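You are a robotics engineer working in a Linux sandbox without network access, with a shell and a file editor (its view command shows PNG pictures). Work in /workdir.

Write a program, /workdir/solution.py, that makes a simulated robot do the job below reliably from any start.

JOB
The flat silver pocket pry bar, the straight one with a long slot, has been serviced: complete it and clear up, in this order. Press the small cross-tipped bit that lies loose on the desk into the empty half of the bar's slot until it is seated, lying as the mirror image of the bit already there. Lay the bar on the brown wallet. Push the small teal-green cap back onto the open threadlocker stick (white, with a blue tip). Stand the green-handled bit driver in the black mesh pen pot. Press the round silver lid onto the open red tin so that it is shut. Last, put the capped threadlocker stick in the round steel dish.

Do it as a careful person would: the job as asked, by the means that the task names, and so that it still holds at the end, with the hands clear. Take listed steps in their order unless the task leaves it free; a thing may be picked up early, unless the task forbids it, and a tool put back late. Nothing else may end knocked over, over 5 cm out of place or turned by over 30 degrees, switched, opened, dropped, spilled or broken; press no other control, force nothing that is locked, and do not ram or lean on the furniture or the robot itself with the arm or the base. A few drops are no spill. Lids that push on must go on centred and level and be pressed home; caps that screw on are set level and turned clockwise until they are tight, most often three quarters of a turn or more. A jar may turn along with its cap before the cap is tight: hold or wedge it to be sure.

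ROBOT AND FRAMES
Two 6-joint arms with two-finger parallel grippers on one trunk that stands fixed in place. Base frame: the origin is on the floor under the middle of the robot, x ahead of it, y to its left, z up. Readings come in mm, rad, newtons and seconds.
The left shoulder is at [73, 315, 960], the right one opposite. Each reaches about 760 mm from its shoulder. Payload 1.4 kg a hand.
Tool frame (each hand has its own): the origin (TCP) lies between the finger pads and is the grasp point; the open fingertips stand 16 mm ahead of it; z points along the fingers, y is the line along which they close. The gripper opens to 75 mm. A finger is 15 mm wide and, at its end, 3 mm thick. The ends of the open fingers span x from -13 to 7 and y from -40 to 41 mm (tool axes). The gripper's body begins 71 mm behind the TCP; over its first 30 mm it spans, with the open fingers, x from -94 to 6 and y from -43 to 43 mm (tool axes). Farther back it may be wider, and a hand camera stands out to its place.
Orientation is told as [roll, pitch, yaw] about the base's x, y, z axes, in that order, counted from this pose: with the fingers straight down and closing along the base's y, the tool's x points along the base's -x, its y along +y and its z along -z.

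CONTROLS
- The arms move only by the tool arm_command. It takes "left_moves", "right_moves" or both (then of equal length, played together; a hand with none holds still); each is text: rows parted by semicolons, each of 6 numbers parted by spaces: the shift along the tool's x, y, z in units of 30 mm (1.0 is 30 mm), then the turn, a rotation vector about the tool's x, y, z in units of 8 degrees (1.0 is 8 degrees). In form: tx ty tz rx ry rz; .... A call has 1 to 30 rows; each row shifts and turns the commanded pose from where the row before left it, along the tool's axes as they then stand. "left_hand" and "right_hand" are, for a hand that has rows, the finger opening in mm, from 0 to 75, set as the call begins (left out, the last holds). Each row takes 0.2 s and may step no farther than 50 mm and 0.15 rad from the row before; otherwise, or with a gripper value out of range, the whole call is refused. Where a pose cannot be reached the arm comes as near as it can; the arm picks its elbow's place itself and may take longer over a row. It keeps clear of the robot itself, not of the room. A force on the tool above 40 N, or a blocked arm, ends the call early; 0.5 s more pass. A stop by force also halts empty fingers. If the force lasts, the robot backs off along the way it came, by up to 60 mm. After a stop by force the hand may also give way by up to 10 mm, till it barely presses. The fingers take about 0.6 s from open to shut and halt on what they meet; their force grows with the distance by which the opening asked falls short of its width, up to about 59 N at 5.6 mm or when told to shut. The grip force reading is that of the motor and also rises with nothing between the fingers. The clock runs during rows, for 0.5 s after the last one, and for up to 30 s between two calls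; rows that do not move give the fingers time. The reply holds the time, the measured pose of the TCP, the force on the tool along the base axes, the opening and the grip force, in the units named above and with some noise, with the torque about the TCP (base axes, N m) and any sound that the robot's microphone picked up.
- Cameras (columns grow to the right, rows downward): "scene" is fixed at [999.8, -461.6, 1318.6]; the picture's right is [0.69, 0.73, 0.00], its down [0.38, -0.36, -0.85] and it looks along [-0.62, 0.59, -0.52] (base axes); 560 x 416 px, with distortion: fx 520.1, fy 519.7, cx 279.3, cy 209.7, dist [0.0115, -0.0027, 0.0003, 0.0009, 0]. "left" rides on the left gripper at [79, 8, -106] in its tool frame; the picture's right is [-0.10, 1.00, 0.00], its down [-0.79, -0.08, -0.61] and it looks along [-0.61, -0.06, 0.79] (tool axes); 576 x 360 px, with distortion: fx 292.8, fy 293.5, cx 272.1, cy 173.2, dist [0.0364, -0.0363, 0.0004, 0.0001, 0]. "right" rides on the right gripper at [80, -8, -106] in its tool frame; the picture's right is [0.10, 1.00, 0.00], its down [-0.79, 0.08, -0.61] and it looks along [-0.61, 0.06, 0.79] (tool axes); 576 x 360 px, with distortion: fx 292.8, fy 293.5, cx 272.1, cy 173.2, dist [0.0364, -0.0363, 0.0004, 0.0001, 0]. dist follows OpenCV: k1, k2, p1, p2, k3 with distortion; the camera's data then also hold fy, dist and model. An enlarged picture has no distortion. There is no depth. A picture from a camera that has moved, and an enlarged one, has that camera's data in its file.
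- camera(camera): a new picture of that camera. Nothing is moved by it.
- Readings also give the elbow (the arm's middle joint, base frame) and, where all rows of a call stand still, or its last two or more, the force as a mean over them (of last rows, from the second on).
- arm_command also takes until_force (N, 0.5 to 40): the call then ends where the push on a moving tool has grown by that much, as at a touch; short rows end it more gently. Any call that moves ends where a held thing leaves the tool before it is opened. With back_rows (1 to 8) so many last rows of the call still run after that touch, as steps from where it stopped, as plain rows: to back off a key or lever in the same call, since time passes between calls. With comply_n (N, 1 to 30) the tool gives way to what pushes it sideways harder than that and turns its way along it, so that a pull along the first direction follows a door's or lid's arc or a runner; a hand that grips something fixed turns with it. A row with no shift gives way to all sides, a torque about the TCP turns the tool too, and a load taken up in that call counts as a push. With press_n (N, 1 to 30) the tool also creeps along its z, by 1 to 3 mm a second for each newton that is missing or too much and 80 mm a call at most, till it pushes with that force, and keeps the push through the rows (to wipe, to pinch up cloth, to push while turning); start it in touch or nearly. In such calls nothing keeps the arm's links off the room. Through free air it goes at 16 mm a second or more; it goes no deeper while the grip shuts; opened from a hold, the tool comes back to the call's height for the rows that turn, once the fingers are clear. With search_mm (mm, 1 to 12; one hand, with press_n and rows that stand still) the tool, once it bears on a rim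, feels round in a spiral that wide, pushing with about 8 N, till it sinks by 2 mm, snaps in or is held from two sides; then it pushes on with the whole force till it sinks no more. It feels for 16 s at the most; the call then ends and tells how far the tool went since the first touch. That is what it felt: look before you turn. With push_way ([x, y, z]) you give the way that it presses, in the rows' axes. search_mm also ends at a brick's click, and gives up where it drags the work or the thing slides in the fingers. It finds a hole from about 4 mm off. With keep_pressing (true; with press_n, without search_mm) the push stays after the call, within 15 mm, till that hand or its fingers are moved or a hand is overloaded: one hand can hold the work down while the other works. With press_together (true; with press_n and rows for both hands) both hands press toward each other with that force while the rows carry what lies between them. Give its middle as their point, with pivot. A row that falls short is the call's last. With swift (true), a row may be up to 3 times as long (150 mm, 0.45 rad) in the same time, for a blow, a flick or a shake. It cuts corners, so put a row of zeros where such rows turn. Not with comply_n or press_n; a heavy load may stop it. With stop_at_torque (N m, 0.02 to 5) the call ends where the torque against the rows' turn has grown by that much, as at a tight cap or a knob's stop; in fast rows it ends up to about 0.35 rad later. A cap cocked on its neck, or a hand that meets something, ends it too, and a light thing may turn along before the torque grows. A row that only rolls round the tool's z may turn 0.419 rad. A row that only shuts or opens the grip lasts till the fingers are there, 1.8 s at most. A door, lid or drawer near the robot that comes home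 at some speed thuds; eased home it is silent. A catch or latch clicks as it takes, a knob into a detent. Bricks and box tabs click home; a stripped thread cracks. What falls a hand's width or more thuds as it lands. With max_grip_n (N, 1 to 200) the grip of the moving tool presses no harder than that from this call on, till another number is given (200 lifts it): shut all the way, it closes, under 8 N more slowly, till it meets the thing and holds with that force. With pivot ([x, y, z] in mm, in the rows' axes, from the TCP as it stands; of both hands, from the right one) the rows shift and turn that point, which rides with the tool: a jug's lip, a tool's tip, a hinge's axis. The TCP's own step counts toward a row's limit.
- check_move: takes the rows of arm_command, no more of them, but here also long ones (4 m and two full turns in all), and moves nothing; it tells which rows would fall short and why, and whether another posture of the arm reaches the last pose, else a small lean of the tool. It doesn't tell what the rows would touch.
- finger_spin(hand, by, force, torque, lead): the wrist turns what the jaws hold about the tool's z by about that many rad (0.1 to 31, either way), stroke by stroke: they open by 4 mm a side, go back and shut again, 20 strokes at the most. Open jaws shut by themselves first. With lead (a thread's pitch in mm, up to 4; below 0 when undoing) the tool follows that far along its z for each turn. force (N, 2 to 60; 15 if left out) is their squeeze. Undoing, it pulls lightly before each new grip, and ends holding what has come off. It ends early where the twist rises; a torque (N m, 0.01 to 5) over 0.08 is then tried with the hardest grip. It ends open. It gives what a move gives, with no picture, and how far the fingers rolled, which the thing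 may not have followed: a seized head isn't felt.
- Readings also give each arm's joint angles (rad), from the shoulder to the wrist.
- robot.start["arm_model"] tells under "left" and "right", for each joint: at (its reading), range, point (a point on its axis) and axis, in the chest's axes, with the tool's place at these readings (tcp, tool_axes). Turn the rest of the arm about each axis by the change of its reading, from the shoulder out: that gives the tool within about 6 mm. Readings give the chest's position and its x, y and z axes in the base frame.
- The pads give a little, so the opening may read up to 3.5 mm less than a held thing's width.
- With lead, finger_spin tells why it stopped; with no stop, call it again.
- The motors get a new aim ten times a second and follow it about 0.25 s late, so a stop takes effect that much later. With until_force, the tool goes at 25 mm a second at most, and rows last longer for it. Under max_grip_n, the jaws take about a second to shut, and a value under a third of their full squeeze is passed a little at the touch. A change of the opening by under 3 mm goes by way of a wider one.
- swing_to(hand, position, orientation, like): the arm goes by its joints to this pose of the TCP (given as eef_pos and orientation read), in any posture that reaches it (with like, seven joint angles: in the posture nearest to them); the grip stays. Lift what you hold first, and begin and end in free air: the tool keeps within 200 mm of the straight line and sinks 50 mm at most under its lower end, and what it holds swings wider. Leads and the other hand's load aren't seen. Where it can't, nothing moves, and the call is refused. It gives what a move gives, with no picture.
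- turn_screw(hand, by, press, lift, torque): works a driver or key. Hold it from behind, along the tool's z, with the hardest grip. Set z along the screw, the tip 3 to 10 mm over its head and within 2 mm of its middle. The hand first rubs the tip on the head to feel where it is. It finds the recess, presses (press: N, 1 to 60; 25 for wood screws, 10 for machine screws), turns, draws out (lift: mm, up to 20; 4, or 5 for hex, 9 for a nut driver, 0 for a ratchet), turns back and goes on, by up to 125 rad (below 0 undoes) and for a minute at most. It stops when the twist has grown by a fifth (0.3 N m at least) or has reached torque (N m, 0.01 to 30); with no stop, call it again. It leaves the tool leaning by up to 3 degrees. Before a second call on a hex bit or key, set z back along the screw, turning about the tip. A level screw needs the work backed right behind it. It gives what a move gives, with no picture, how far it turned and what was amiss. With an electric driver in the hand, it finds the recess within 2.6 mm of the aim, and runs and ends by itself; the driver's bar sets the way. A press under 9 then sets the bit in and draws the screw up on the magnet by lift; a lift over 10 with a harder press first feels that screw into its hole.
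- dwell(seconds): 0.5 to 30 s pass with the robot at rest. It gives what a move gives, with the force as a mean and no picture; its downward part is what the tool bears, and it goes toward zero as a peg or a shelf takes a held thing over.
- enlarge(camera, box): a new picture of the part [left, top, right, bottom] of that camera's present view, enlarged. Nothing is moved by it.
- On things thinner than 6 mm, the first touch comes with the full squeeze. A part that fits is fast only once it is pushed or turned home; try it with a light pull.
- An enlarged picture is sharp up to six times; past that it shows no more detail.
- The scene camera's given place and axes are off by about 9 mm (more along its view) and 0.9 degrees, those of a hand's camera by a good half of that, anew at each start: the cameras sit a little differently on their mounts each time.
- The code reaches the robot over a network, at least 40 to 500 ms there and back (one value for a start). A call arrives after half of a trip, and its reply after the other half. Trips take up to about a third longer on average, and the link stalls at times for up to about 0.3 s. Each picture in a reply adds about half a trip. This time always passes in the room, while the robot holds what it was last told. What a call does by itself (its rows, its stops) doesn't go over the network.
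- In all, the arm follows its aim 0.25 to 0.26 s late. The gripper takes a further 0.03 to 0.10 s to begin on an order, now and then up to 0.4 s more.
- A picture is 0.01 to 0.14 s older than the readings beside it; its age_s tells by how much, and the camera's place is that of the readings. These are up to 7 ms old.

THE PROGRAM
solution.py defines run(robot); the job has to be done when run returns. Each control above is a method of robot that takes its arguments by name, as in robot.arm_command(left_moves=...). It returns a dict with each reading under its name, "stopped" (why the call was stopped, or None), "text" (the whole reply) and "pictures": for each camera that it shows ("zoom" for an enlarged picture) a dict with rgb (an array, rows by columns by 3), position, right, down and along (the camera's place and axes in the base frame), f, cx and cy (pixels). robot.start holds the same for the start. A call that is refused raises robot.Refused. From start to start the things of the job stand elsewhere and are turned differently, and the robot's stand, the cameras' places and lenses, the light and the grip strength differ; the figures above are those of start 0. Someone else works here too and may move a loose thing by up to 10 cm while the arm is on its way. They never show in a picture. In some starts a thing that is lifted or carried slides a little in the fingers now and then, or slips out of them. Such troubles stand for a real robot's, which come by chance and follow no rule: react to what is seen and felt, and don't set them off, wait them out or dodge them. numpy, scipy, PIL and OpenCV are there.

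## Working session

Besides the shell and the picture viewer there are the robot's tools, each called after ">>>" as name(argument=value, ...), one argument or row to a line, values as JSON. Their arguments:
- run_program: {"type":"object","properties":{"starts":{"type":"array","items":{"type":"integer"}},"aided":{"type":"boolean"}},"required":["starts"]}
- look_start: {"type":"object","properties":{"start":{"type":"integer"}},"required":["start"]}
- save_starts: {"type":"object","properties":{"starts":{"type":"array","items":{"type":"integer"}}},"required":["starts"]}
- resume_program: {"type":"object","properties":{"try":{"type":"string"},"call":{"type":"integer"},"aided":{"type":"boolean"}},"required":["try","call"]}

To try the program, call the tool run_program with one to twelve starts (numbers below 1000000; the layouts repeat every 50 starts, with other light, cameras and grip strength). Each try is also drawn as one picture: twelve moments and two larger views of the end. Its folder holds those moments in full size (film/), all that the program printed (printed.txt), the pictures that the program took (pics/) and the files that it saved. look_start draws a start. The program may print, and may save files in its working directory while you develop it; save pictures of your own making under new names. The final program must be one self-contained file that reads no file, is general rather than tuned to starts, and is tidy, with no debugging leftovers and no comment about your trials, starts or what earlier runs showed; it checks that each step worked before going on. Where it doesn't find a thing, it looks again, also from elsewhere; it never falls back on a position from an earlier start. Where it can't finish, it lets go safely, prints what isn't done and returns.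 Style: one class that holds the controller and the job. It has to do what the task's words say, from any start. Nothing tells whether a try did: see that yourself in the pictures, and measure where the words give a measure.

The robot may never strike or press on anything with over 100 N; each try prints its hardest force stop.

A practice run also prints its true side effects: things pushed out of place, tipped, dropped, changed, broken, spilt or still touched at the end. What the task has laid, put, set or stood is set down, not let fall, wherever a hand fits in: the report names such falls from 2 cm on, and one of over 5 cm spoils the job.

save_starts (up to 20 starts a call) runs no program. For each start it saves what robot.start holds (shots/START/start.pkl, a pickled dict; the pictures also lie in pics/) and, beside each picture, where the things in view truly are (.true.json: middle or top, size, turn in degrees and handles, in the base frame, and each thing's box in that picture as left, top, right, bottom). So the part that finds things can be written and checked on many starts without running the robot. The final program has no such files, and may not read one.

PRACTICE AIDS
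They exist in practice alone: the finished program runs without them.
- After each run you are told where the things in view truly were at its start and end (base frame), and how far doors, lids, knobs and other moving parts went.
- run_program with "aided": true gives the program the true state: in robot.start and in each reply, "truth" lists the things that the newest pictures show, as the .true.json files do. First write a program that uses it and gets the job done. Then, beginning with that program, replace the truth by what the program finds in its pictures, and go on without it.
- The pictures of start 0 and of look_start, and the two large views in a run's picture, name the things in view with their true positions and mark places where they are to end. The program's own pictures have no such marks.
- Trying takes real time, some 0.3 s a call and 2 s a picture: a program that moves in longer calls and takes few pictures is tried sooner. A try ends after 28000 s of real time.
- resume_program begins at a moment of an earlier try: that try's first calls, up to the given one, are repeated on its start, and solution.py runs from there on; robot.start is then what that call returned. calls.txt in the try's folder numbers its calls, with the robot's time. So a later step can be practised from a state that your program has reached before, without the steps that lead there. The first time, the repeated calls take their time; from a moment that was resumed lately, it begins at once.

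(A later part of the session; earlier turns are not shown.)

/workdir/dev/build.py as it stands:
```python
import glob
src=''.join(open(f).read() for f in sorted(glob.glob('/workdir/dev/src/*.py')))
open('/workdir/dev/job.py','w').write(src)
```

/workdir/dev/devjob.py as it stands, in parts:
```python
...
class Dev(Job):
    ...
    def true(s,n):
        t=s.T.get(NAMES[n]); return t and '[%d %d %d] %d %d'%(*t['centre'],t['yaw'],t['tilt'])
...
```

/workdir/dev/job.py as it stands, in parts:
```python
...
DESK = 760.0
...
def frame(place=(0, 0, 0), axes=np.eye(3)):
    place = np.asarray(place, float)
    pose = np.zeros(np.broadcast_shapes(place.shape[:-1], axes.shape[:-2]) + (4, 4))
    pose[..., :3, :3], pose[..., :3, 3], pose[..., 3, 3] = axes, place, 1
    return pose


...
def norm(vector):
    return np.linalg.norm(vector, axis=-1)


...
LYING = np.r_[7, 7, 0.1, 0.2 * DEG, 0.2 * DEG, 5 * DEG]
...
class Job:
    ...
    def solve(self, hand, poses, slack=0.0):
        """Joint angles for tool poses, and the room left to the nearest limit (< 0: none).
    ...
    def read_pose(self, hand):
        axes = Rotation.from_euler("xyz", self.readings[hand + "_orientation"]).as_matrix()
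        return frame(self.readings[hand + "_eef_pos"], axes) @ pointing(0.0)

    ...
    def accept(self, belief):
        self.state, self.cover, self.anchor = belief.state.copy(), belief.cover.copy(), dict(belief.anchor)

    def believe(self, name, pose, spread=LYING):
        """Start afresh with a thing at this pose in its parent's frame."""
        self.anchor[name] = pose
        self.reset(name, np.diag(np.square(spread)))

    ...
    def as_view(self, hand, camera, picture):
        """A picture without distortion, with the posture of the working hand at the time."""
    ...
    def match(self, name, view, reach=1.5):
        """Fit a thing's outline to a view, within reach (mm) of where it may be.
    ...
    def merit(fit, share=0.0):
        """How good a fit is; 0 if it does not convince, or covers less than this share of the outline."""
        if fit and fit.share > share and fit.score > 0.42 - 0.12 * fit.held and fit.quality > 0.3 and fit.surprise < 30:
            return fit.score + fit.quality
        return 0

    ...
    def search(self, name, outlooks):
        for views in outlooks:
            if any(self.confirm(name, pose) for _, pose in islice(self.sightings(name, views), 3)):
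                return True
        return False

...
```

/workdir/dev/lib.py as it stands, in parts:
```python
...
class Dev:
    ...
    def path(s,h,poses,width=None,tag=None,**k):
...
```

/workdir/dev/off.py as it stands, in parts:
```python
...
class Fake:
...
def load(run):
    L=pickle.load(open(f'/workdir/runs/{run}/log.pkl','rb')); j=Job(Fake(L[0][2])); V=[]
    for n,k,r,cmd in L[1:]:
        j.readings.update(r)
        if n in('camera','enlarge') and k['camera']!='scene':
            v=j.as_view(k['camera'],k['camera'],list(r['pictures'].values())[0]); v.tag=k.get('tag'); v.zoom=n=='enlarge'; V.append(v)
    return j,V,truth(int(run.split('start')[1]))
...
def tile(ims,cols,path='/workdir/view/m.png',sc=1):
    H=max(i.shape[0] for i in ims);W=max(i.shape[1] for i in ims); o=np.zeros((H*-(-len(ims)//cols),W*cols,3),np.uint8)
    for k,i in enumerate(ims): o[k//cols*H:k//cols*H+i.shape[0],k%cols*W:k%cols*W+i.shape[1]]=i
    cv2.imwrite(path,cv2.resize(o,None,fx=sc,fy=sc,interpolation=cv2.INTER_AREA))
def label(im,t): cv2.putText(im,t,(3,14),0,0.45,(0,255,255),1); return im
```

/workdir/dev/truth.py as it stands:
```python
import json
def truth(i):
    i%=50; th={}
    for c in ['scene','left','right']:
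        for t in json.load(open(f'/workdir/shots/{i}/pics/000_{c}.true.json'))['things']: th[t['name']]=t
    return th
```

```bash
cd /workdir; cat dev/devjob.py dev/stub.py dev/sum.sh dev/show.sh dev/ed.py dev/off.py dev/t8.py
```

```text
"""dev subclass: logging"""
import sys; sys.path.insert(0,'/workdir/dev')
import importlib.util, pickle, traceback, time, os, shutil
import numpy as np, cv2
import glob
src=''.join(open(f).read() for f in sorted(glob.glob('/workdir/dev/src/*.py')))
open('job_used.py','w').write(src)
spec=importlib.util.spec_from_file_location('job',os.path.abspath('job_used.py')); job=importlib.util.module_from_spec(spec); sys.modules['job']=job; spec.loader.exec_module(job)
from job import *
np.set_printoptions(precision=2,suppress=True,linewidth=200)
NAMES={'bar':'pocket pry bar','bit':'cross bit','wallet':'wallet','cap':'threadlocker cap','stick':'threadlocker stick','driver':'magnetic bit handle','pot':'pen pot','tin':'lever-lid tin','lid':'tin lid','dish':'steel parts dish'}
class Dev(Job):
    def __init__(s,robot):
        s.log=[('start',{},dict(robot.start),None)]; s.out=open('out.txt','w',buffering=1); s.T={t['name']:t for t in robot.start.get('truth',[])}; s.n=0; s.last_view=None
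        super().__init__(robot)
    def checkpoint(s,tag):
        d={k:v for k,v in s.__dict__.items() if k not in('robot','out','log')}; d['readings']={k:v for k,v in s.readings.items() if k!='pictures'}; d['calls']=len(s.log)-1
        pickle.dump(d,open('ck_%s.pkl'%tag,'wb'))
    def say(s,*a): print('%3d %5.0f'%(len(s.log)-1,s.readings['clock']),*a,file=s.out)
    def call(s,control,**k):
        r=super().call(control,**k)
        for t in r.get('truth',[]): s.T[t['name']]=t
        s.log.append((control,k,r,{h:s.arm[h].aim.copy() for h in HANDS}))
        if r.get('stopped'): s.say('STOP',r['text'][:300])
        if r.get('heard'): s.say('SOUND',r['heard'])
        return r
    def true(s,n):
        t=s.T.get(NAMES[n]); return t and '[%d %d %d] %d %d'%(*t['centre'],t['yaw'],t['tilt'])
    def true_pose(s,n):
        t=s.T[NAMES[n]]; return frame([*t['centre'][:2],t['foot_top_z'][0]],spin(Z*(t['yaw']+(180 if n=='bit' else 0))*DEG))
    def match(s,name,view,*a,**k):
        f=super().match(name,view,*a,**k)
        if s.quiet and view.f<330: return f
        if f is None: s.say('match',name,'not in view'); return f
        msg='%s sc%.2f q%.2f sh%.2f su%.0f'%(name,f.score,f.quality,f.share,f.surprise)
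        e=''
        if name!='fingers':
            P=s.pose(name,f.state,view); c=carry(P,SHAPES[name].middle if name!='bar' else np.array([0,0,3.5]))[0]
            if name=='lid': c=carry(P,np.array([0,0,3.5]))[0]
            e='est %s %.0f %.0f true %s'%(c.round(1),heading(P[:3,0])/DEG,np.arccos(min(1,P[2,2]))/DEG,s.true(name))
        s.say('match',view.camera[0],'f%.0f'%view.f,msg,e)
        if not hasattr(view,'im'):
            view.im=(255*(view.rgb[:,:,::-1]/255)**.7).astype(np.uint8); view.k=len(s.log)-1; view.rows=0
        p,d,_=s.outline(name,view,f.state)
        if len(p):
            for a in project(view,carry(inverse(s.eye(view,f.state))@s.pose(name,f.state,view),p)): cv2.circle(view.im,(int(a[0]*16),int(a[1]*16)),10,(0,255,0) if view.rows%2==0 else (255,0,255),-1,cv2.LINE_AA,4)
        view.rows+=1; cv2.putText(view.im,msg,(3,14+14*view.rows),0,0.42,(0,255,255),1); os.makedirs('ov',exist_ok=True); cv2.imwrite('ov/%03d.jpg'%view.k,view.im)
        return f
    def settle(s,hand,pose,*a,**k):
        n=len(s.log); e0=change_from(s.tool(hand),pose); r=super().settle(hand,pose,*a,**k); e=change_from(s.tool(hand),pose)
        if r: s.say('settle',len(s.log)-n,'from',e0[:3].round(1),'to',e[:3].round(1),'b',(s.arm[hand].bias[1:4]/DEG).round(1))
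        return r
    def play(s,hand,path,**k):
        super().play(hand,path,**k)
        if s.ref is not None: s.say('   ',(carry(s.tool(hand),FINGERTIP)-carry(s.ref,FINGERTIP))[0].round(1),'F',s.readings[hand+'_wrist_force'])
    ref=None
    def descend(s,hand,pose,*a):
        s.ref=pose; r=super().descend(hand,pose,*a); s.ref=None; s.say('descend',r); return r
    def press(s,hand,pose,*a):
        s.ref=pose; r=super().press(hand,pose,*a); s.ref=None; s.say('press',r); return r
    def plan(s,name):
        t=time.time(); m,h,g,v=super().plan(name); s.say('PLAN',m,h,'tilt %.0f'%(np.arccos(min(1,-g[2,2]))/DEG),g[:3,3].round(),'%.1fs'%(time.time()-t),'' if v is None else ('VIA',v[:2,3].round(),round(heading(v[:3,0])/DEG))); return m,h,g,v
    def rake(s,name):
        s.say('RAKE',name,s.true(name)); super().rake(name); s.say('raked',s.true(name))
    def outlooks(s,name):
        s.say('SEARCH',name,sys._getframe(1).f_locals.get('shown','')); return super().outlooks(name)
    def take(s,name,hand):
        s.say('TAKE',name,'width',s.width(hand),(inverse(s.tool(hand))@s.pose(name))[:3,3].round(1)); super().take(name,hand)
    def release(s,name,*a):
        h=s.holder[name]; s.say('RELEASE',name,(inverse(s.pose(HOMES[name]))@s.pose(name))[:3,3].round(1) if HOMES[name] in s.anchor else ''); super().release(name,*a)
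    def recover(s):
        s.say('SETBACK',repr(sys.exc_info()[1])); super().recover()
    def attempt(s,step):
        s.say('STEP',step.__name__); s.checkpoint(step.__name__); r=super().attempt(step); s.save(); return r
    def find_all(s):
        s.quiet=True; super().find_all(); s.quiet=False; s.say('found',list(s.anchor))
    quiet=False
    def save(s):
        pickle.dump(s.log,open('log.pkl','wb'))
        pickle.dump({k:getattr(s,k) for k in('state','cover','anchor','holder')},open('state.pkl','wb'))
def runner(fn,cls=Dev):
    def run(robot):
        d=cls(robot)
        try: fn(d)
        except Exception as e:
            d.say(traceback.format_exc()); print('FAILED',repr(e)[:150])
        finally: d.save()
    return run
NAMES['capped stick']='threadlocker stick'

def resumer(folder,tag,fn):
    """continue from a checkpoint of an earlier try (resume_program at its 'calls')"""
    def run(robot):
        d=Dev.__new__(Dev); d.__dict__.update(pickle.load(open(f'/workdir/runs/{folder}/ck_{tag}.pkl','rb')))
        d.robot=robot; d.out=open('out.txt','w',buffering=1); d.log=[None]*(d.calls+1)
        try: fn(d)
        except Exception as e:
            d.say(traceback.format_exc()); print('FAILED',repr(e)[:150])
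        finally: d.save()
    return run
import sys; sys.path.insert(0,'/workdir/dev')
from devjob import *
run=runner(lambda d:d.work())
#!/bin/bash
# sum.sh runprefix : one block per start
for r in /workdir/runs/$1_*; do echo "== $(basename $r) $(tail -1 $r/out.txt | cut -c1-10) $(grep -E 'All done|Not done|FAILED' $r/printed.txt | cut -c1-100)"
grep -E 'STEP|SETBACK|SEARCH|RAKE|VIA|STOP|Error' $r/out.txt | sed -E "s/^ *([0-9]+) +[0-9]+ /\1 /; s/SETBACK Setback//; s/STEP /#/; s/PLAN //; s/\(.VIA.*/VIA/; s/tilt.*s VIA/VIA/; s/the //g" | cut -c1-90 | tr '\n' ';' ; echo; done
#!/bin/bash
# show.sh run from to [pattern]
awk -v a=$2 -v b=$3 '$1>=a && $1<=b' /workdir/runs/$1/out.txt | grep -E "${4:-.}" | sed -E 's/^ *([0-9]+) +[0-9]+ /\1 /; s/match //; s/\[ +/[/g; s/ +/ /g; s/est //; s/true/T/' | cut -c1-130
def sub(p,*pairs):
    p='/workdir/dev/src/'+p if '/' not in p else p
    s=open(p).read()
    for a,b in pairs:
        assert a in s,(p,a); s=s.replace(a,b)
    open(p,'w').write(s)
def cut(p,a,b,new):
    p='/workdir/dev/src/'+p if '/' not in p else p
    s=open(p).read(); i=s.index(a); k=s.index(b,i) if b else len(s); open(p,'w').write(s[:i]+new+s[k:])
"""offline helpers"""
import sys; sys.path.insert(0,'/workdir/dev')
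import build, pickle, numpy as np, cv2
import job; from job import *
from truth import truth
np.set_printoptions(precision=2,suppress=True,linewidth=200)
NAMES={'bar':'pocket pry bar','bit':'cross bit','wallet':'wallet','cap':'threadlocker cap','stick':'threadlocker stick','driver':'magnetic bit handle','pot':'pen pot','tin':'lever-lid tin','lid':'tin lid','dish':'steel parts dish'}
class Fake:
    def __init__(s,start): s.start=start
def true_pose(T,n):
    t=T[NAMES[n]]; return frame([*t['centre'][:2],DESK],spin(Z*(t['yaw']+(180 if n=='bit' else 0))*DEG))
def load(run):
    L=pickle.load(open(f'/workdir/runs/{run}/log.pkl','rb')); j=Job(Fake(L[0][2])); V=[]
    for n,k,r,cmd in L[1:]:
        j.readings.update(r)
        if n in('camera','enlarge') and k['camera']!='scene':
            v=j.as_view(k['camera'],k['camera'],list(r['pictures'].values())[0]); v.tag=k.get('tag'); v.zoom=n=='enlarge'; V.append(v)
    return j,V,truth(int(run.split('start')[1]))
def draw(j,v,names,state=None,im=None,col=(0,255,0),up=1):
    state=j.state if state is None else state
    if im is None: im=cv2.resize(v.rgb[:,:,::-1].copy(),None,fx=up,fy=up,interpolation=cv2.INTER_CUBIC)
    for n in names:
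        p,d,s=j.outline(n,v,state)
        if len(p):
            u=project(v,carry(inverse(j.eye(v,state))@j.pose(n,state,v),p))
            for a in (u+0.5)*up-0.5: cv2.circle(im,(int(a[0]*16),int(a[1]*16)),10,col,-1,cv2.LINE_AA,4)
    return im
def tile(ims,cols,path='/workdir/view/m.png',sc=1):
    H=max(i.shape[0] for i in ims);W=max(i.shape[1] for i in ims); o=np.zeros((H*-(-len(ims)//cols),W*cols,3),np.uint8)
    for k,i in enumerate(ims): o[k//cols*H:k//cols*H+i.shape[0],k%cols*W:k%cols*W+i.shape[1]]=i
    cv2.imwrite(path,cv2.resize(o,None,fx=sc,fy=sc,interpolation=cv2.INTER_AREA))
def label(im,t): cv2.putText(im,t,(3,14),0,0.45,(0,255,255),1); return im
from off import *
import time,os
from v4 import prep
j,V,T=prep(os.environ.get('RUN','013_start1')); j.readings.update(pickle.load(open('/workdir/runs/013_start1/log.pkl','rb'))[0][2])
NAMES['capped stick']=NAMES['stick']
for s in map(int,sys.argv[1:]) if sys.argv[1:] else range(40):
    T=truth(s); out=[]; j.anchor={}
    for n in NAMES:
        if NAMES[n] in T and n!='capped stick': j.believe(n,true_pose(T,n))
    t=time.time()
    for n in HOMES:
        if n=='capped stick': j.believe(n,j.pose('stick')); j.forget('stick')
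        if n not in j.anchor: continue
        try:
            t1=time.time(); m,h,g,v=j.plan(n); z=g[:3,2]; out.append('%s:%s %.0f%s'%(n[:3],h[0],np.arccos(min(1,-z[2]))/DEG,'' if v is None else ' VIA %s%s%d(%.0fs)'%(m,(v-j.pose(m))[:2,3].round(),wrap(heading(v[:3,0])-heading(j.pose(m)[:3,0]))/DEG,time.time()-t1)))
            if v is not None and m!=n: j.believe(m,v); m,h,g,v=j.plan(n); out.append('then %s %.0f %s'%(h[0],np.arccos(min(1,-g[2,2]))/DEG,v is None))
        except Setback as e: out.append(n[:3]+':NONE')
        j.forget(n)
    print(s,*out,'%.1fs'%(time.time()-t),flush=True)
```

```bash
cd /workdir; dev/sum.sh 026; grep -n 'STEP put_stick' runs/026_start1/out.txt; awk '/STEP put_stick/{f=1} f' runs/026_start1/out.txt | sed -E 's/^ *([0-9]+) +[0-9]+ /\1 /; s/match //; s/\[ +/[/g; s/ +/ /g; s/est //; s/true/T/' | cut -c1-130 | head -60
```

```text
== 026_start0 369   529  All done.
33 #seat_bit;97 #lay_bar;122 #cap_stick;194 STOP clock: 265.4;195 ('left arm was stopped: stopped in row 3 (left hand): arm was blocked; commanded pose ;239 #stand_driver;239 driver right VIA;296 #shut_tin;344 #put_stick;
== 026_start1 503   823  Not done: put the stick in the dish
33 #seat_bit;73 STOP clock: 112.0;74 ('left arm was stopped: stopped in row 3 (left hand): force on tool passed its limit at;75 #lay_bar;98 #cap_stick;142 #stand_driver;180 #shut_tin;241 STOP clock: 338.3;242 ('left arm was stopped: stopped in row 3 (left hand): arm was blocked (hand on somethi;338 #put_stick;358 ('dish is not where it was');359 SEARCH dish ;373 ('dish is not where it was');374 SEARCH dish ;396 ('capped stick is not where it was');397 SEARCH capped stick ;421 ('dish is not where it was');422 SEARCH dish ;436 ('dish is not where it was');437 SEARCH dish ;460 ('capped stick is not where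 it was');461 SEARCH capped stick ;490 ('dish is not where it was');
== 026_start2 119   234  Not done: press the bit into the bar; lay the bar on the wallet; cap the stick; stand the driver in 
33 #seat_bit;33 RAKE bar [618 250 764] -92 0;44 ('no hand can take bit to bar');45 SEARCH bit ;52 SEARCH bar ;59 RAKE bar [567 251 764] -92 0;59 ('no hand can take bit to bar');59 SEARCH bit ;65 SEARCH bar ;71 RAKE bar [567 251 764] -92 0;71 ('no hand can take bit to bar');71 SEARCH bit ;77 SEARCH bar ;83 RAKE bar [567 251 764] -92 0;83 ('no hand can take bit to bar');83 SEARCH bit ;89 SEARCH bar ;95 RAKE bar [567 251 764] -92 0;95 ('no hand can take bit to bar');95 SEARCH bit ;101 SEARCH bar ;107 RAKE bar [567 251 764] -92 0;107 ('no hand can take bit to bar');107 SEARCH bit ;113 SEARCH bar ;119 RAKE bar [567 251 764] -92 0;119 ('no hand can take bit to bar');
== 026_start6 249   412  Not done: stand the driver in the pot; shut the tin; put the stick in the dish
41 #seat_bit;41 bar left VIA;109 #lay_bar;132 #cap_stick;208 #stand_driver;213 ('right arm was stopped: too near trunk');219 ('right arm was stopped: too near trunk');225 ('right arm was stopped: too near trunk');231 ('right arm was stopped: too near trunk');237 ('right arm was stopped: too near trunk');243 ('right arm was stopped: too near trunk');249 ('right arm was stopped: too near trunk');
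320:338   463 STEP put_stick
338 STEP put_stick
338 PLAN capped stick right tilt 70 [-7. -2. 72.] 24.9s 
341 r f1100 capped stick sc0.87 q0.83 sh0.27 su1 [498.4 -125.9 799.8] 4 0 T [496 -128 794] -94 0
342 settle 1 from [2.6 -1.3 -34.8] to [0.4 -0.3 0.4] b [-0.1 -0. -0.1]
343 r f670 capped stick sc0.90 q0.91 sh0.68 su2 [499. -125.6 799.8] 4 0 T [496 -128 794] -94 0
344 settle 1 from [1. 0. -21.8] to [0.5 0.8 -0.2] b [-0.1 -0. -0.1]
345 r f524 capped stick sc0.89 q0.81 sh0.84 su3 [499.7 -125.5 799.8] 4 0 T [496 -128 794] -94 0
350 settle 5 from [1.4 0.7 -0.1] to [-0.6 -0.5 0.1] b [-0.2 -0. -0.3]
351 r f524 capped stick sc0.86 q0.76 sh0.83 su2 [500. -125.3 799.8] 4 0 T [496 -128 794] -94 0
352 TAKE capped stick width 19.8 [65.9 -0.1 29.5]
354 r f504 capped stick sc0.80 q0.72 sh0.76 su3 [497.9 -125.6 813.2] 4 3 T [497 -128 810] -94 0
357 r f514 capped stick sc0.81 q0.76 sh0.76 su0 [728.6 -0.1 885.5] 15 1 T [729 -2 883] -82 3
358 dish not in view
358 dish not in view
358 SETBACK Setback('the dish is not where it was')
359 SEARCH dish 
367 l f840 dish sc0.85 q0.74 sh1.00 su0 [757.8 2.1 781. ] -3 0 T [761 -1 781] 156 0
368 r f504 capped stick sc0.76 q0.65 sh0.78 su0 [328.4 -473.9 924.8] -58 55 T [326 -472 922] -137 60
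372 r f511 capped stick sc0.77 q0.78 sh0.77 su0 [733.8 -23. 890.6] 12 1 T [734 -25 888] -85 3
373 dish not in view
373 dish not in view
373 SETBACK Setback('the dish is not where it was')
374 SEARCH dish 
381 l f840 dish sc0.84 q0.76 sh1.00 su0 [757.6 1.7 781. ] 1 0 T [761 -1 781] 156 0
382 r f504 capped stick sc0.77 q0.69 sh0.78 su0 [329. -475.5 931.6] -59 56 T [326 -474 929] -137 60
385 r f511 capped stick sc0.78 q0.76 sh0.72 su0 [498.6 -127.3 836.6] 3 1 T [497 -129 833] -94 4
387 settle 2 from [0.9 2.3 -31.9] to [0.1 0.1 -0.4] b [-0.5 0.2 -1. ]
388 [0.8 0.3 3.8] F [-0.9, -0.4, -1.9]
389 [-1. -0.1 0.8] F [1.0, 0.7, -2.4]
390 [1.4 0.5 -0.6] F [0.0, -0.4, -1.2]
391 [-0.2 0.2 -2.8] F [0.1, -0.8, -2.4]
392 [2.6 1.6 -0.4] F [-1.1, 0.5, 2.9]
392 descend True
392 RELEASE capped stick [-259.6 -120.7 0. ]
396 capped stick not in view
396 capped stick not in view
396 SETBACK Setback('the capped stick is not where it was')
397 SEARCH capped stick 
403 r f845 capped stick sc0.71 q0.81 sh0.88 su1 [497.3 -125.4 799.8] -1 0 T [498 -127 794] -94 0
403 PLAN capped stick right tilt 70 [-6. -4. 72.] 23.9s 
406 r f1251 capped stick sc0.83 q0.75 sh0.30 su3 [498.2 -125.1 799.8] -1 0 T [498 -127 794] -94 0
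407 settle 1 from [2.6 1.8 -33.4] to [2.1 1.9 -0.5] b [-0.4 0.2 -0.5]
408 r f693 capped stick sc0.87 q0.82 sh0.72 su4 [498.5 -124.8 799.8] -1 0 T [498 -127 794] -94 0
409 settle 1 from [2.8 2.5 -0.1] to [-0.1 -1. -0.9] b [-0.3 0.3 -0.6]
410 r f689 capped stick sc0.88 q0.93 sh0.71 su2 [498.8 -124.7 799.8] -1 0 T [498 -127 794] -94 0
411 settle 1 from [0.4 -0.9 -23.5] to [1. 1.2 -0.8] b [-0.3 0.3 -0.8]
412 r f532 capped stick sc0.83 q0.76 sh0.83 su2 [498.9 -124.6 799.8] -1 0 T [498 -127 794] -94 0
413 settle 1 from [1. 1.5 -0.7] to [0.3 0.4 0.4] b [-0.3 0.3 -0.8]
414 r f524 capped stick sc0.84 q0.74 sh0.83 su1 [498.9 -124.5 799.8] -1 0 T [498 -127 794] -94 0
415 TAKE capped stick width 19.8 [65.4 0.4 31.1]
417 r f506 capped stick sc0.79 q0.75 sh0.78 su4 [498.3 -125.4 816.1] -1 4 T [499 -126 812] -94 0
420 r f521 capped stick sc0.78 q0.76 sh0.78 su0 [725.7 1. 883.4] 1 1 T [726 0 880] -91 3
421 dish not in view
421 dish not in view
421 SETBACK Setback('the dish is not where it was')
422 SEARCH dish 
430 l f851 dish sc0.83 q0.77 sh0.96 su0 [757.6 1.9 781. ] -3 0 T [761 -1 781] 156 0
431 r f511 capped stick sc0.77 q0.66 sh0.77 su1 [326.7 -473.8 922.3] -81 56 T [323 -472 920] -143 60
435 r f519 capped stick sc0.76 q0.71 sh0.78 su0 [732.9 -21.5 882.9] -3 0 T [734 -23 880] -95 4
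436 dish not in view
```

```bash
cd /workdir; for r in 026_start0 026_start1; do echo == $r; awk '/STEP shut_tin/{f=1} /STEP put_stick/{f=0} f' runs/$r/out.txt | grep -E 'lid|tin|SOUND|SETBACK' | sed -E 's/^ *([0-9]+) +[0-9]+ /\1 /; s/match //; s/\[ +/[/g; s/ +/ /g; s/est //; s/true/T/' | cut -c1-110 | head -42; done; cat dev/refine2.py | head -70
```

```text
== 026_start0
296 STEP shut_tin
296 PLAN lid left tilt 5 [0. -0. 19.] 0.4s 
299 l f734 lid sc0.96 q0.82 sh1.00 su1 [276.2 177.3 763.5] 0 0 T [276 177 764] -45 0
301 l f728 lid sc0.88 q0.80 sh1.00 su4 [276. 176.9 763.5] 0 0 T [276 177 764] -45 0
303 l f713 lid sc0.85 q0.82 sh1.00 su1 [276. 177. 763.5] 0 0 T [276 177 764] -45 0
304 TAKE lid width 67.6 [1.3 1.1 17.3]
306 l f648 lid sc0.82 q0.84 sh0.95 su1 [276. 176. 778.8] 0 0 T [276 176 778] -45 0
308 l f676 lid sc0.82 q0.89 sh0.95 su0 [380.9 210.3 848.2] 31 0 T [382 211 847] -14 0
309 l f582 tin sc0.84 q0.63 sh0.58 su4 [383.7 210.1 788.5] 1 0 T [384 211 789] -51 0
311 l f694 lid sc0.81 q0.86 sh0.95 su0 [383.7 209.5 830.6] 31 0 T [385 210 830] -14 0
312 l f551 tin sc0.86 q0.64 sh0.58 su0 [383.8 210. 788.5] 1 0 T [384 211 789] -51 0
316 l f703 lid sc0.80 q0.84 sh0.95 su0 [383.9 210.1 822.6] 31 0 T [386 211 822] -14 0
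317 l f535 tin sc0.84 q0.66 sh0.58 su0 [383.8 210.1 788.5] 1 0 T [384 211 789] -51 0
319 RELEASE lid [1.5 -0.4 57.4]
324 l f602 tin sc0.86 q0.68 sh0.61 su1 [383.9 210. 788.5] 1 0 T [384 211 789] -51 0
325 l f653 lid sc0.79 q0.81 sh1.00 su2 [384.3 209.9 818.9] 30 5 T [387 210 818] -14 4
343 SOUND snap
== 026_start1
180 STEP shut_tin
180 PLAN lid left tilt 15 [-2. 1. 19.] 0.6s 
183 l f695 lid sc0.94 q0.86 sh1.00 su2 [345.7 106.5 763.5] 0 0 T [346 106 764] -45 0
185 l f851 lid sc0.89 q0.89 sh1.00 su2 [345.5 106.7 763.5] 0 0 T [346 106 764] -45 0
187 l f857 lid sc0.85 q0.88 sh1.00 su1 [345.4 106.7 763.5] 0 0 T [346 106 764] -45 0
188 TAKE lid width 68.8 [2.6 -0.3 19.2]
190 l f769 lid sc0.81 q0.96 sh1.00 su1 [345.8 107.5 779.3] 0 0 T [347 106 779] -45 0
192 l f805 lid sc0.73 q0.96 sh1.00 su0 [439.1 4.8 855.4] -1 0 T [440 3 855] -46 1
193 l f666 tin sc0.78 q0.80 sh0.64 su1 [437. 4.2 788.5] -1 0 T [437 3 789] -152 0
195 l f844 lid sc0.77 q0.92 sh1.00 su0 [437.1 4.8 832.1] -1 0 T [438 3 832] -46 1
196 l f563 tin sc0.75 q0.78 sh0.63 su0 [437. 4.1 788.5] -1 0 T [437 3 789] -152 0
203 l f847 lid sc0.76 q0.93 sh1.00 su0 [437.3 3.9 830. ] -2 0 T [438 2 831] -47 1
204 l f560 tin sc0.72 q0.71 sh0.63 su1 [437. 4.2 788.5] -1 0 T [437 3 789] -152 0
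207 l f844 lid sc0.78 q0.92 sh1.00 su0 [437. 4.8 823.6] -1 0 T [438 3 823] -47 1
208 l f535 tin sc0.71 q0.73 sh0.63 su1 [437. 4.2 788.5] -1 0 T [437 3 789] -152 0
214 l f851 lid sc0.77 q0.92 sh1.00 su0 [437.3 4.1 824.9] -1 0 T [438 2 825] -46 1
215 l f540 tin sc0.70 q0.71 sh0.63 su0 [437. 4.2 788.5] -1 0 T [437 3 789] -152 0
218 RELEASE lid [0.9 0. 54.1]
223 l f609 tin sc0.80 q0.60 sh0.64 su5 [437. 4. 788.5] -1 0 T [436 2 789] -151 0
224 l f739 lid sc0.81 q0.84 sh1.00 su1 [437.1 4.2 818.5] -2 3 T [439 1 818] -45 4
242 SETBACK Setback('the left arm was stopped: stopped in row 3 (left hand): the arm was blocked (hand on some
243 PLAN lid right tilt 20 [-2. -2. 19.] 0.5s 
247 r f786 lid sc0.93 q0.93 sh1.00 su4 [438.1 3.5 817.5] -2 3 T [439 1 818] -45 4
251 r f942 lid sc0.88 q0.90 sh1.00 su2 [438.1 3.4 817.6] -2 3 T [439 1 818] -45 4
253 r f942 lid sc0.89 q0.92 sh1.00 su3 [438.1 3.4 817.5] -2 3 T [439 1 818] -45 4
261 r f958 lid sc0.84 q0.93 sh1.00 su10 [438. 3.5 817.5] -2 3 T [438 2 818] -46 4
268 r f967 lid sc0.80 q0.66 sh1.00 su8 [437.9 3.6 817.5] -2 3 T [437 3 819] -47 5
275 r f968 lid sc0.62 q0.43 sh1.00 su5 [437.8 3.6 817.7] -2 4 T [435 6 821] -47 8
275 r f968 lid sc0.67 q0.31 sh1.00 su7 [440.7 8.7 817.3] -3 3 T [435 6 821] -47 8
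282 TAKE lid width 69.0 [6.2 0.2 20.2]
284 r f837 lid sc0.88 q0.83 sh0.99 su3 [429. -4.2 817.9] -2 2 T [429 -5 819] -49 2
286 r f901 lid sc0.85 q0.79 sh0.99 su0 [424.6 -9.7 830.2] -1 5 T [425 -11 831] -48 5
287 r f591 tin sc0.49 q0.48 sh0.37 su26 [437. 4.3 788.6] -1 0 T [428 -8 789] -154 0
287 r f591 tin sc0.71 q0.73 sh0.56 su12 [428.2 -6.4 788.5] -0 0 T [428 -8 789] -154 0
294 r f950 lid sc0.82 q0.81 sh0.99 su7 [428. -6.2 830.4] -0 3 T [429 -9 831] -48 4
295 r f616 tin sc0.73 q0.73 sh0.59 su3 [427.7 -6.6 788.5] -0 0 T [427 -10 789] -154 0
302 r f967 lid sc0.82 q0.77 sh0.99 su4 [426.8 -6.9 829.6] -0 4 T [427 -10 829] -47 5
303 r f609 tin sc0.76 q0.73 sh0.60 su0 [427.8 -6.5 788.5] -0 0 T [427 -10 789] -154 0
307 r f983 lid sc0.85 q0.83 sh0.99 su2 [427.3 -6.5 831.2] -0 1 T [427 -9 832] -48 2
308 r f631 tin sc0.78 q0.74 sh0.57 su0 [427.7 -6.5 788.5] -0 0 T [427 -10 789] -154 0
310 r f983 lid sc0.85 q0.87 sh1.00 su1 [426.4 -6.9 823.3] 0 0 T [427 -9 824] -47 1
311 r f592 tin sc0.75 q0.73 sh0.62 su0 [427.7 -6.6 788.5] -0 0 T [427 -10 789] -154 0
"""offline: refine shape parameters over views; pose nudges are in the thing's own frame and may be shared by groups"""
from off import *
from scipy.spatial import cKDTree
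def dense(j,name,v,state,pose):
    p,d,s=j.outline(name,v,state,pose)
    seen=inverse(j.eye(v,state))@pose
    return j.traced(v,seen,p,d)+(seen,p)
def refine(name,setter,p0,items,prior,rounds=7,reach=(4,3,2.5,2,2,1.5,1.5),sp=1.0):
    """items: list of [job,view,state,pose,group]"""
    keys=list(p0); p=np.array([p0[k] for k in keys],float); G=sorted({it[4] for it in items}); ch={g:np.zeros(6) for g in G}
    def setp(p): setter(SimpleNamespace(**dict(zip(keys,p))))
    def at(it): return it[3]@nudged(np.eye(4),ch[it[4]])
    for r in range(rounds):
        setp(p); E=[]; rc=reach[min(r,len(reach)-1)]
        for it in items:
            px,n,seen,pts=dense(it[0],name,it[1],it[2],at(it))
            m,cl=it[0].nearest_edges(it[1],px,n,rc); E.append((px,n,m,cl,seen,pts))
        N=len(p)+6*len(G); A=[];b=[];rms=[]; Jp=[np.zeros((len(e[0]),len(p))) for e in E]
        for k in range(len(p)):
            q=p.copy(); q[k]+=0.05; setp(q)
            for i,it in enumerate(items):
                px2,n2,_,_=dense(it[0],name,it[1],it[2],at(it)); px,n,m,cl,seen,pts=E[i]
                dd,ii=cKDTree(np.c_[px2,8*doubled(n2)]).query(np.c_[px,8*doubled(n)])
                g=((px2[ii]-px)*n2[ii]).sum(1)*np.sign((n2[ii]*n).sum(1))
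                Jp[i][:,k]=np.where((dd<5)&(abs(g)<0.12*it[1].f/seen[2,3]),g/0.05,0)
        setp(p)
        for i,it in enumerate(items):
            px,n,m,cl,seen,pts=E[i]; o=len(p)+6*G.index(it[4])
            rows=np.einsum('nk,nkj->nj',n,pixel_motion(it[1],carry(seen,pts),seen[:3,3]))@np.kron(np.eye(2),seen[:3,:3])
            w=np.sqrt(cl/(1+(m/(0.6*rc))**2)**2)/0.7
            a=np.zeros((len(m),N)); a[:,:len(p)]=Jp[i]; a[:,o:o+6]=rows
            A.append(a*w[:,None]); b.append(m*w); rms.append(np.mean(cl*(abs(m)<1)))
        for i,g in enumerate(G):
            a=np.zeros((6,N)); a[:,len(p)+6*i:len(p)+6*i+6]=np.diag(1/prior); A.append(a); b.append(-ch[g]/prior)
        a=np.zeros((len(p),N)); a[:,:len(p)]=np.eye(len(p))/sp; A.append(a); b.append((np.array([p0[k] for k in keys])-p)/sp)
        x=np.linalg.lstsq(np.vstack(A),np.concatenate(b),rcond=None)[0]
        p=p+x[:len(p)]
        for i,g in enumerate(G): ch[g]=ch[g]+x[len(p)+6*i:len(p)+6*i+6]
    setp(p); print(name,{k:round(float(x),2) for k,x in zip(keys,p)},np.round(rms,2))
    return [at(it) for it in items],ch
def show(j,name,v,st,pose,up=1,gamma=.6,crop=None):
    im=cv2.resize((255*(v.rgb[:,:,::-1]/255)**gamma).astype(np.uint8),None,fx=up,fy=up,interpolation=cv2.INTER_CUBIC)
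    P=(dense(j,name,v,st,pose)[0]+0.5)*up-0.5
    for a in P: cv2.circle(im,(int(a[0]*16),int(a[1]*16)),12,(0,255,0),-1,cv2.LINE_AA,4)
    if crop:
        c=np.clip((P.min(0)+P.max(0))/2-np.array(crop)/2,0,np.array(im.shape[1::-1])-crop).astype(int); im=im[c[1]:c[1]+crop[1],c[0]:c[0]+crop[0]]
    return im
```

```bash
cd /workdir; cat > dev/raw.py <<'E'
"""raw.py run cols scale calls... : raw pictures from log.pkl"""
import sys,pickle,numpy as np,cv2
sys.path.insert(0,'/workdir/dev')
from off import tile,label
ims=[]
a=sys.argv[1:]; cols,sc=int(a[0]),float(a[1]); L=None
for x in a[2:]:
    if 'start' in x: L=pickle.load(open(f'/workdir/runs/{x}/log.pkl','rb')); continue
    im=list(L[int(x)][2]['pictures'].values())[0]['rgb'][:,:,::-1]
    ims.append(label((255*(im/255)**.7).astype(np.uint8).copy(),x))
tile(ims,cols,sc=sc)
E
python dev/raw.py 2 1.4 026_start0 303 316 325 026_start1 187 214 224
```

```text
(no output)
```

View /workdir/view/m.png

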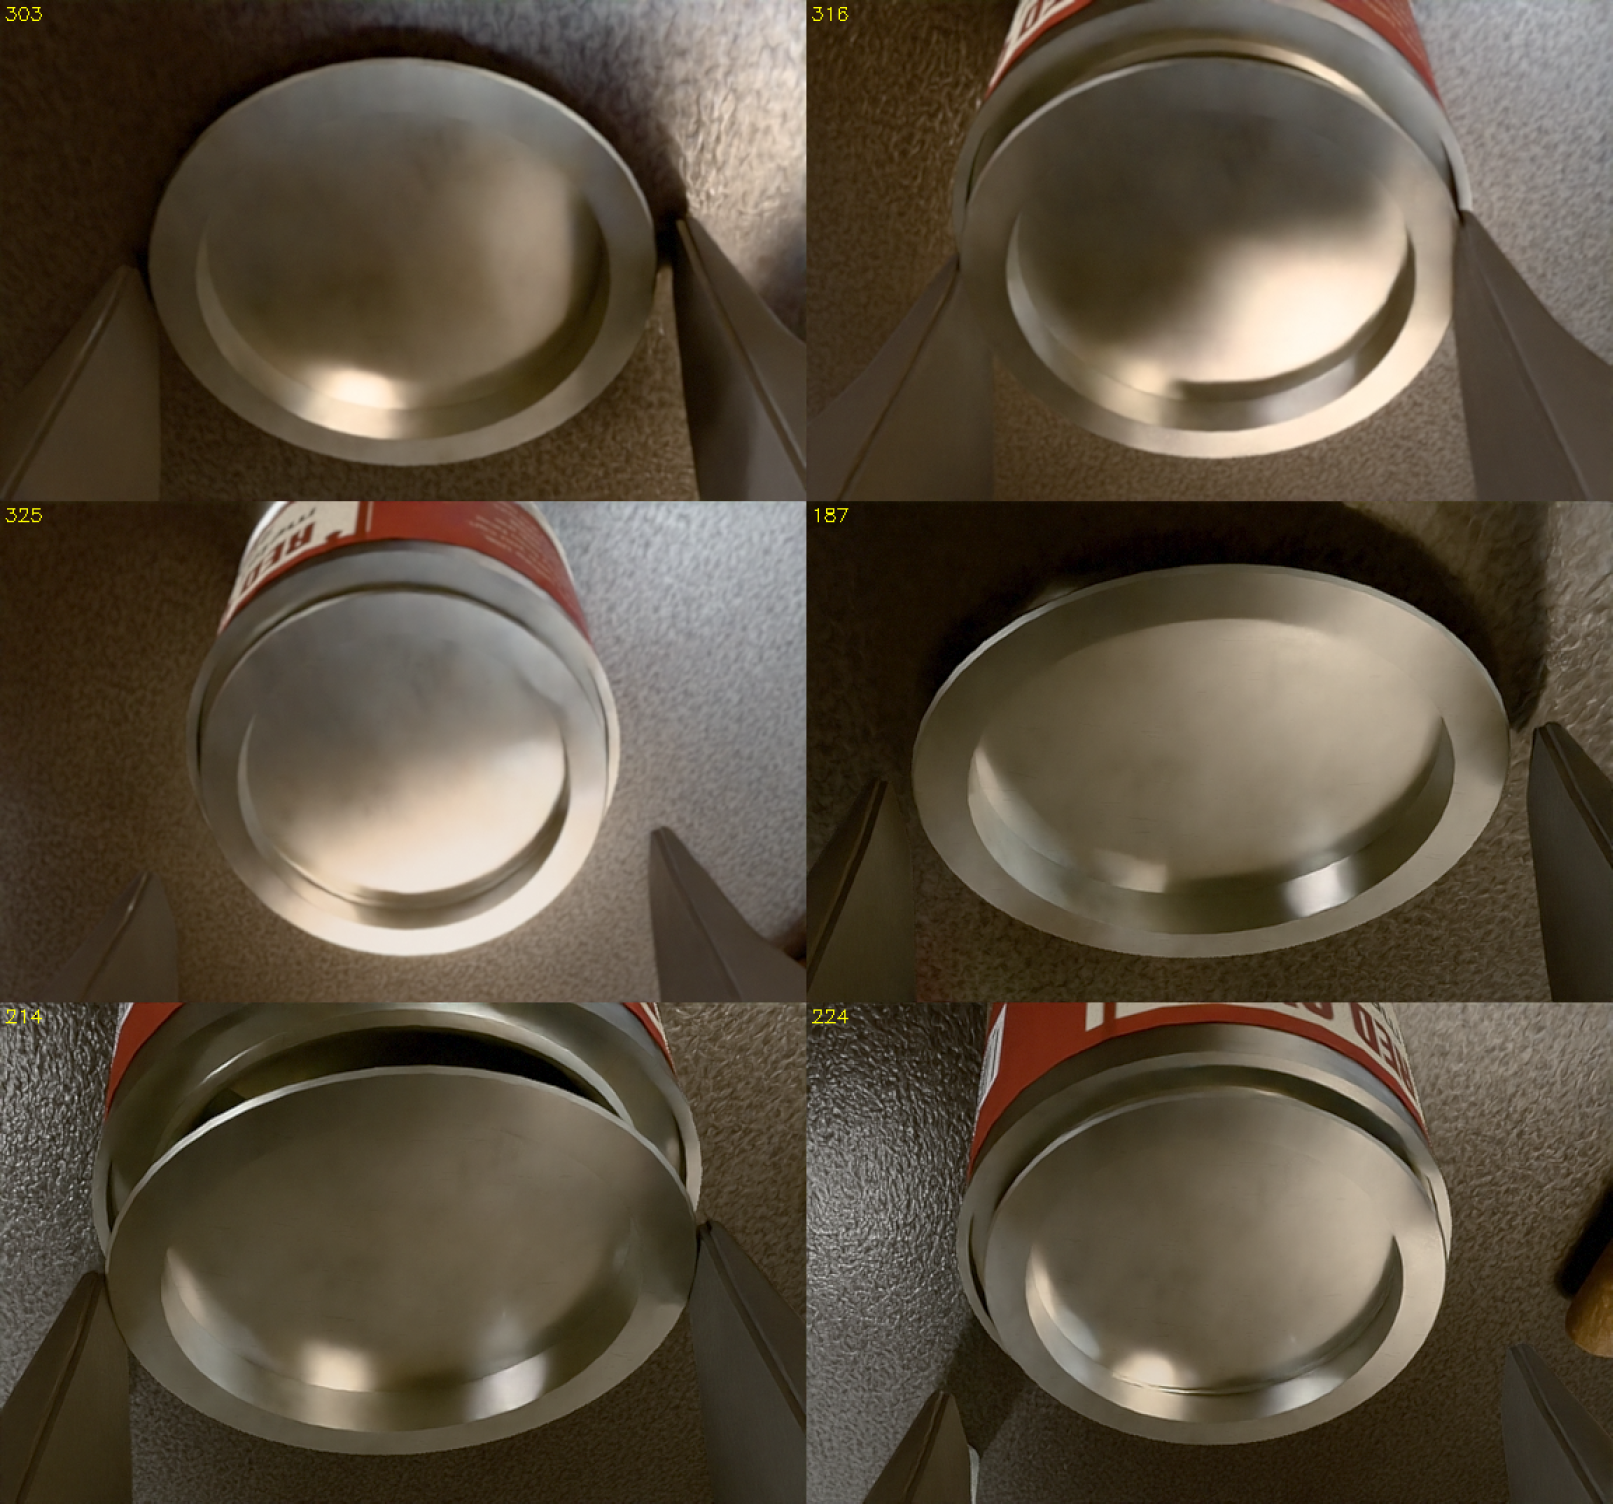

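```bash
cd /workdir; grep -c 'TAKE lid' runs/*/out.txt 2>/dev/null | grep -v ':0'; python - <<'E'
import json,glob
for f in ['shots/0/pics/000_scene.true.json']+glob.glob('shots/0/pics/*scene*true*')[:1]:
    try: T=json.load(open(f))
    except Exception as e: print(e); continue
    for t in (T if isinstance(T,list) else T.get('things',[])):
        if any(k in t['name'] for k in('tin','cap','stick','bit')): print(t)
    break
E
ls shots/0 shots/0/pics
```

```text
runs/015_start5/out.txt:1
runs/017_start12/out.txt:2
runs/018_start0/out.txt:1
runs/018_start12/out.txt:3
runs/018_start8/out.txt:3
runs/020_start0/out.txt:1
runs/020_start14/out.txt:1
runs/021_start0/out.txt:1
runs/021_start8/out.txt:1
runs/022_start2/out.txt:1
runs/022_start6/out.txt:1
runs/023_start0/out.txt:1
runs/023_start12/out.txt:1
runs/023_start8/out.txt:1
runs/026_start0/out.txt:1
runs/026_start1/out.txt:2
{'name': 'threadlocker stick', 'centre': [561.0, -23.0, 794.0], 'size': [20.0, 20.0, 68.0], 'yaw': -52.0, 'tilt': 0, 'foot_top_z': [760.0, 828.0], 'box': [284, 263, 298, 304]}
{'name': 'magnetic bit handle', 'centre': [425.0, -75.0, 771.0], 'size': [122.0, 26.0, 23.0], 'yaw': 25.0, 'tilt': 0, 'foot_top_z': [760.0, 783.0], 'box': [177, 253, 246, 280]}
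{'name': 'lever-lid tin', 'centre': [384.0, 211.0, 789.0], 'size': [75.0, 73.0, 58.0], 'yaw': -51.0, 'tilt': 0, 'foot_top_z': [760.0, 817.0], 'box': [295, 170, 332, 213]}
{'name': 'flat bit', 'centre': [523.0, 468.0, 766.0], 'size': [25.0, 7.0, 6.0], 'yaw': -47.0, 'tilt': 0, 'foot_top_z': [762.0, 769.0], 'box': [441, 180, 445, 187]}
{'name': 'cross bit', 'centre': [459.0, 332.0, 763.0], 'size': [25.0, 7.0, 6.0], 'yaw': -45.0, 'tilt': 0, 'foot_top_z': [760.0, 766.0], 'box': [378, 192, 382, 200]}
{'name': 'tin lid', 'centre': [276.0, 177.0, 764.0], 'size': [70.0, 68.0, 7.0], 'yaw': -45.0, 'tilt': 0, 'foot_top_z': [760.0, 767.0], 'box': [249, 179, 282, 197]}
shots/0:
pics
start.pkl

shots/0/pics:
000_left.json
000_left.png
000_left.true.json
000_right.json
000_right.png
000_right.true.json
000_scene.json
000_scene.png
000_scene.true.json
```

```bash
cd /workdir; cat > dev/lt1.py <<'E'
"""collect views that show lid over tin, with truth"""
from off import *
import glob,re
out=[]
for f in sorted(glob.glob('/workdir/runs/0[12]*/out.txt')):
    txt=open(f).read()
    if 'TAKE lid' not in txt: continue
    run=f.split('/')[-2]
    try: L=pickle.load(open(f'/workdir/runs/{run}/log.pkl','rb'))
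    except Exception as e: print(run,e); continue
    if L[0] is None: continue
    ks=sorted({int(l.split()[0]) for l in txt.split('\n') if re.search(r'match (. )?f\d+ (tin|lid) ',l)})
    T={}; n=0
    for k,e in enumerate(L):
        r=e[2]
        for t in r.get('truth',[]): T[t['name']]=t
        if k in ks and e[1].get('camera')!='scene' and 'tin lid' in T and 'lever-lid tin' in T and {'tin lid','lever-lid tin'}<={t['name'] for t in r.get('truth',[])}:
            a,b=T['tin lid'],T['lever-lid tin']; d=np.subtract(a['centre'],b['centre'])
            if norm(d[:2])<25 and 20<d[2]<75 and b['tilt']==0:
                j=Job(Fake(L[0][2])); j.readings.update(r); h=e[1]['camera']; j.arm[h].motors=j.solve(h,j.read_pose(h))[0]
                out.append((run,k,L[0][2]|{'pictures':{c:p|{'rgb':p['rgb']} for c,p in L[0][2]['pictures'].items()}},r,h,a,b)); n+=1
    print(run,n,flush=True)
pickle.dump(out,open('/tmp/lt.pkl','wb'))
E
cd dev && python lt1.py
```

```text
015_start5 12
017_start12 22
018_start0 18
018_start12 50
018_start8 31
020_start0 48
020_start14 8
021_start0 12
021_start8 14
022_start2 0
022_start6 0
023_start0 0
023_start12 0
023_start8 0
026_start0 8
026_start1 31
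```

```bash
cd /workdir; cat > dev/lt2.py <<'E'
from off import *
D=pickle.load(open('/tmp/lt.pkl','rb')); G={}
for run,k,start,r,h,a,b in D:
    if a['tilt']>2: continue
    key=(run,tuple(np.round(np.array(r[h+'_eef_pos'])/1.0)),tuple(a['centre']))
    G.setdefault(key,[]).append((run,k,start,r,h,a,b))
items=[]
for key,g in G.items():
    run,k,start,r,h,a,b=g[0]
    j=Job(Fake(start)); V=[]
    for e in g:
        j.readings.update(e[3]); j.arm[h].motors=j.solve(h,j.read_pose(h))[0]; j.arm[h].opening=0
        V.append(j.as_view(h,h,list(e[3]['pictures'].values())[0]))
    tin=frame([*b['centre'][:2],DESK]); lid=frame([*a['centre'][:2],a['centre'][2]-3.5])
    j.believe('tin',tin,LYING/20); j.believe('lid',lid,np.r_[1,1,1,.02,.02,.02])
    V.sort(key=lambda v:-v.f)
    f=j.match('lid',V[0])
    if j.merit(f)<1.3: print(run,k,'bad lid',j.merit(f)); continue
    j.accept(f); f=j.match('tin',V[-1])
    if j.merit(f)<1.1: print(run,k,'bad tin',j.merit(f)); continue
    j.accept(f)
    for v in V: v.cues=v.fields=None
    items.append((run,k,j,V,tin,lid,a['tilt']))
    j.robot=None; j.readings={}
print(len(items)); pickle.dump(items,open('/tmp/lt2.pkl','wb'))
E
cd dev && python lt2.py
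```

```text
Traceback (most recent call last):
  File "/workdir/dev/lt2.py", line 5, in <module>
    key=(run,tuple(np.round(np.array(r[h+'_eef_pos'])/1.0)),tuple(a['centre']))
                                     ~^^^^^^^^^^^^^^
KeyError: 'left_eef_pos'
```

```bash
cd /workdir/dev; python - <<'E'
s=open('lt1.py').read()
s=s.replace("T={}; n=0","T={}; n=0; R={}").replace("r=e[2]\n","R.update(e[2]); r=dict(R); r['truth']=e[2].get('truth',[])\n")
open('lt1.py','w').write(s)
E
python lt1.py >/dev/null; python lt2.py
```

```text
015_start5 234 bad tin 1.0401558840128842
015_start5 239 bad lid 1.1329079866409302
018_start8 232 bad lid 1.2353859270590322
018_start8 242 bad lid 1.264901494661967
021_start0 395 bad tin 0
021_start0 398 bad tin 0
76
```

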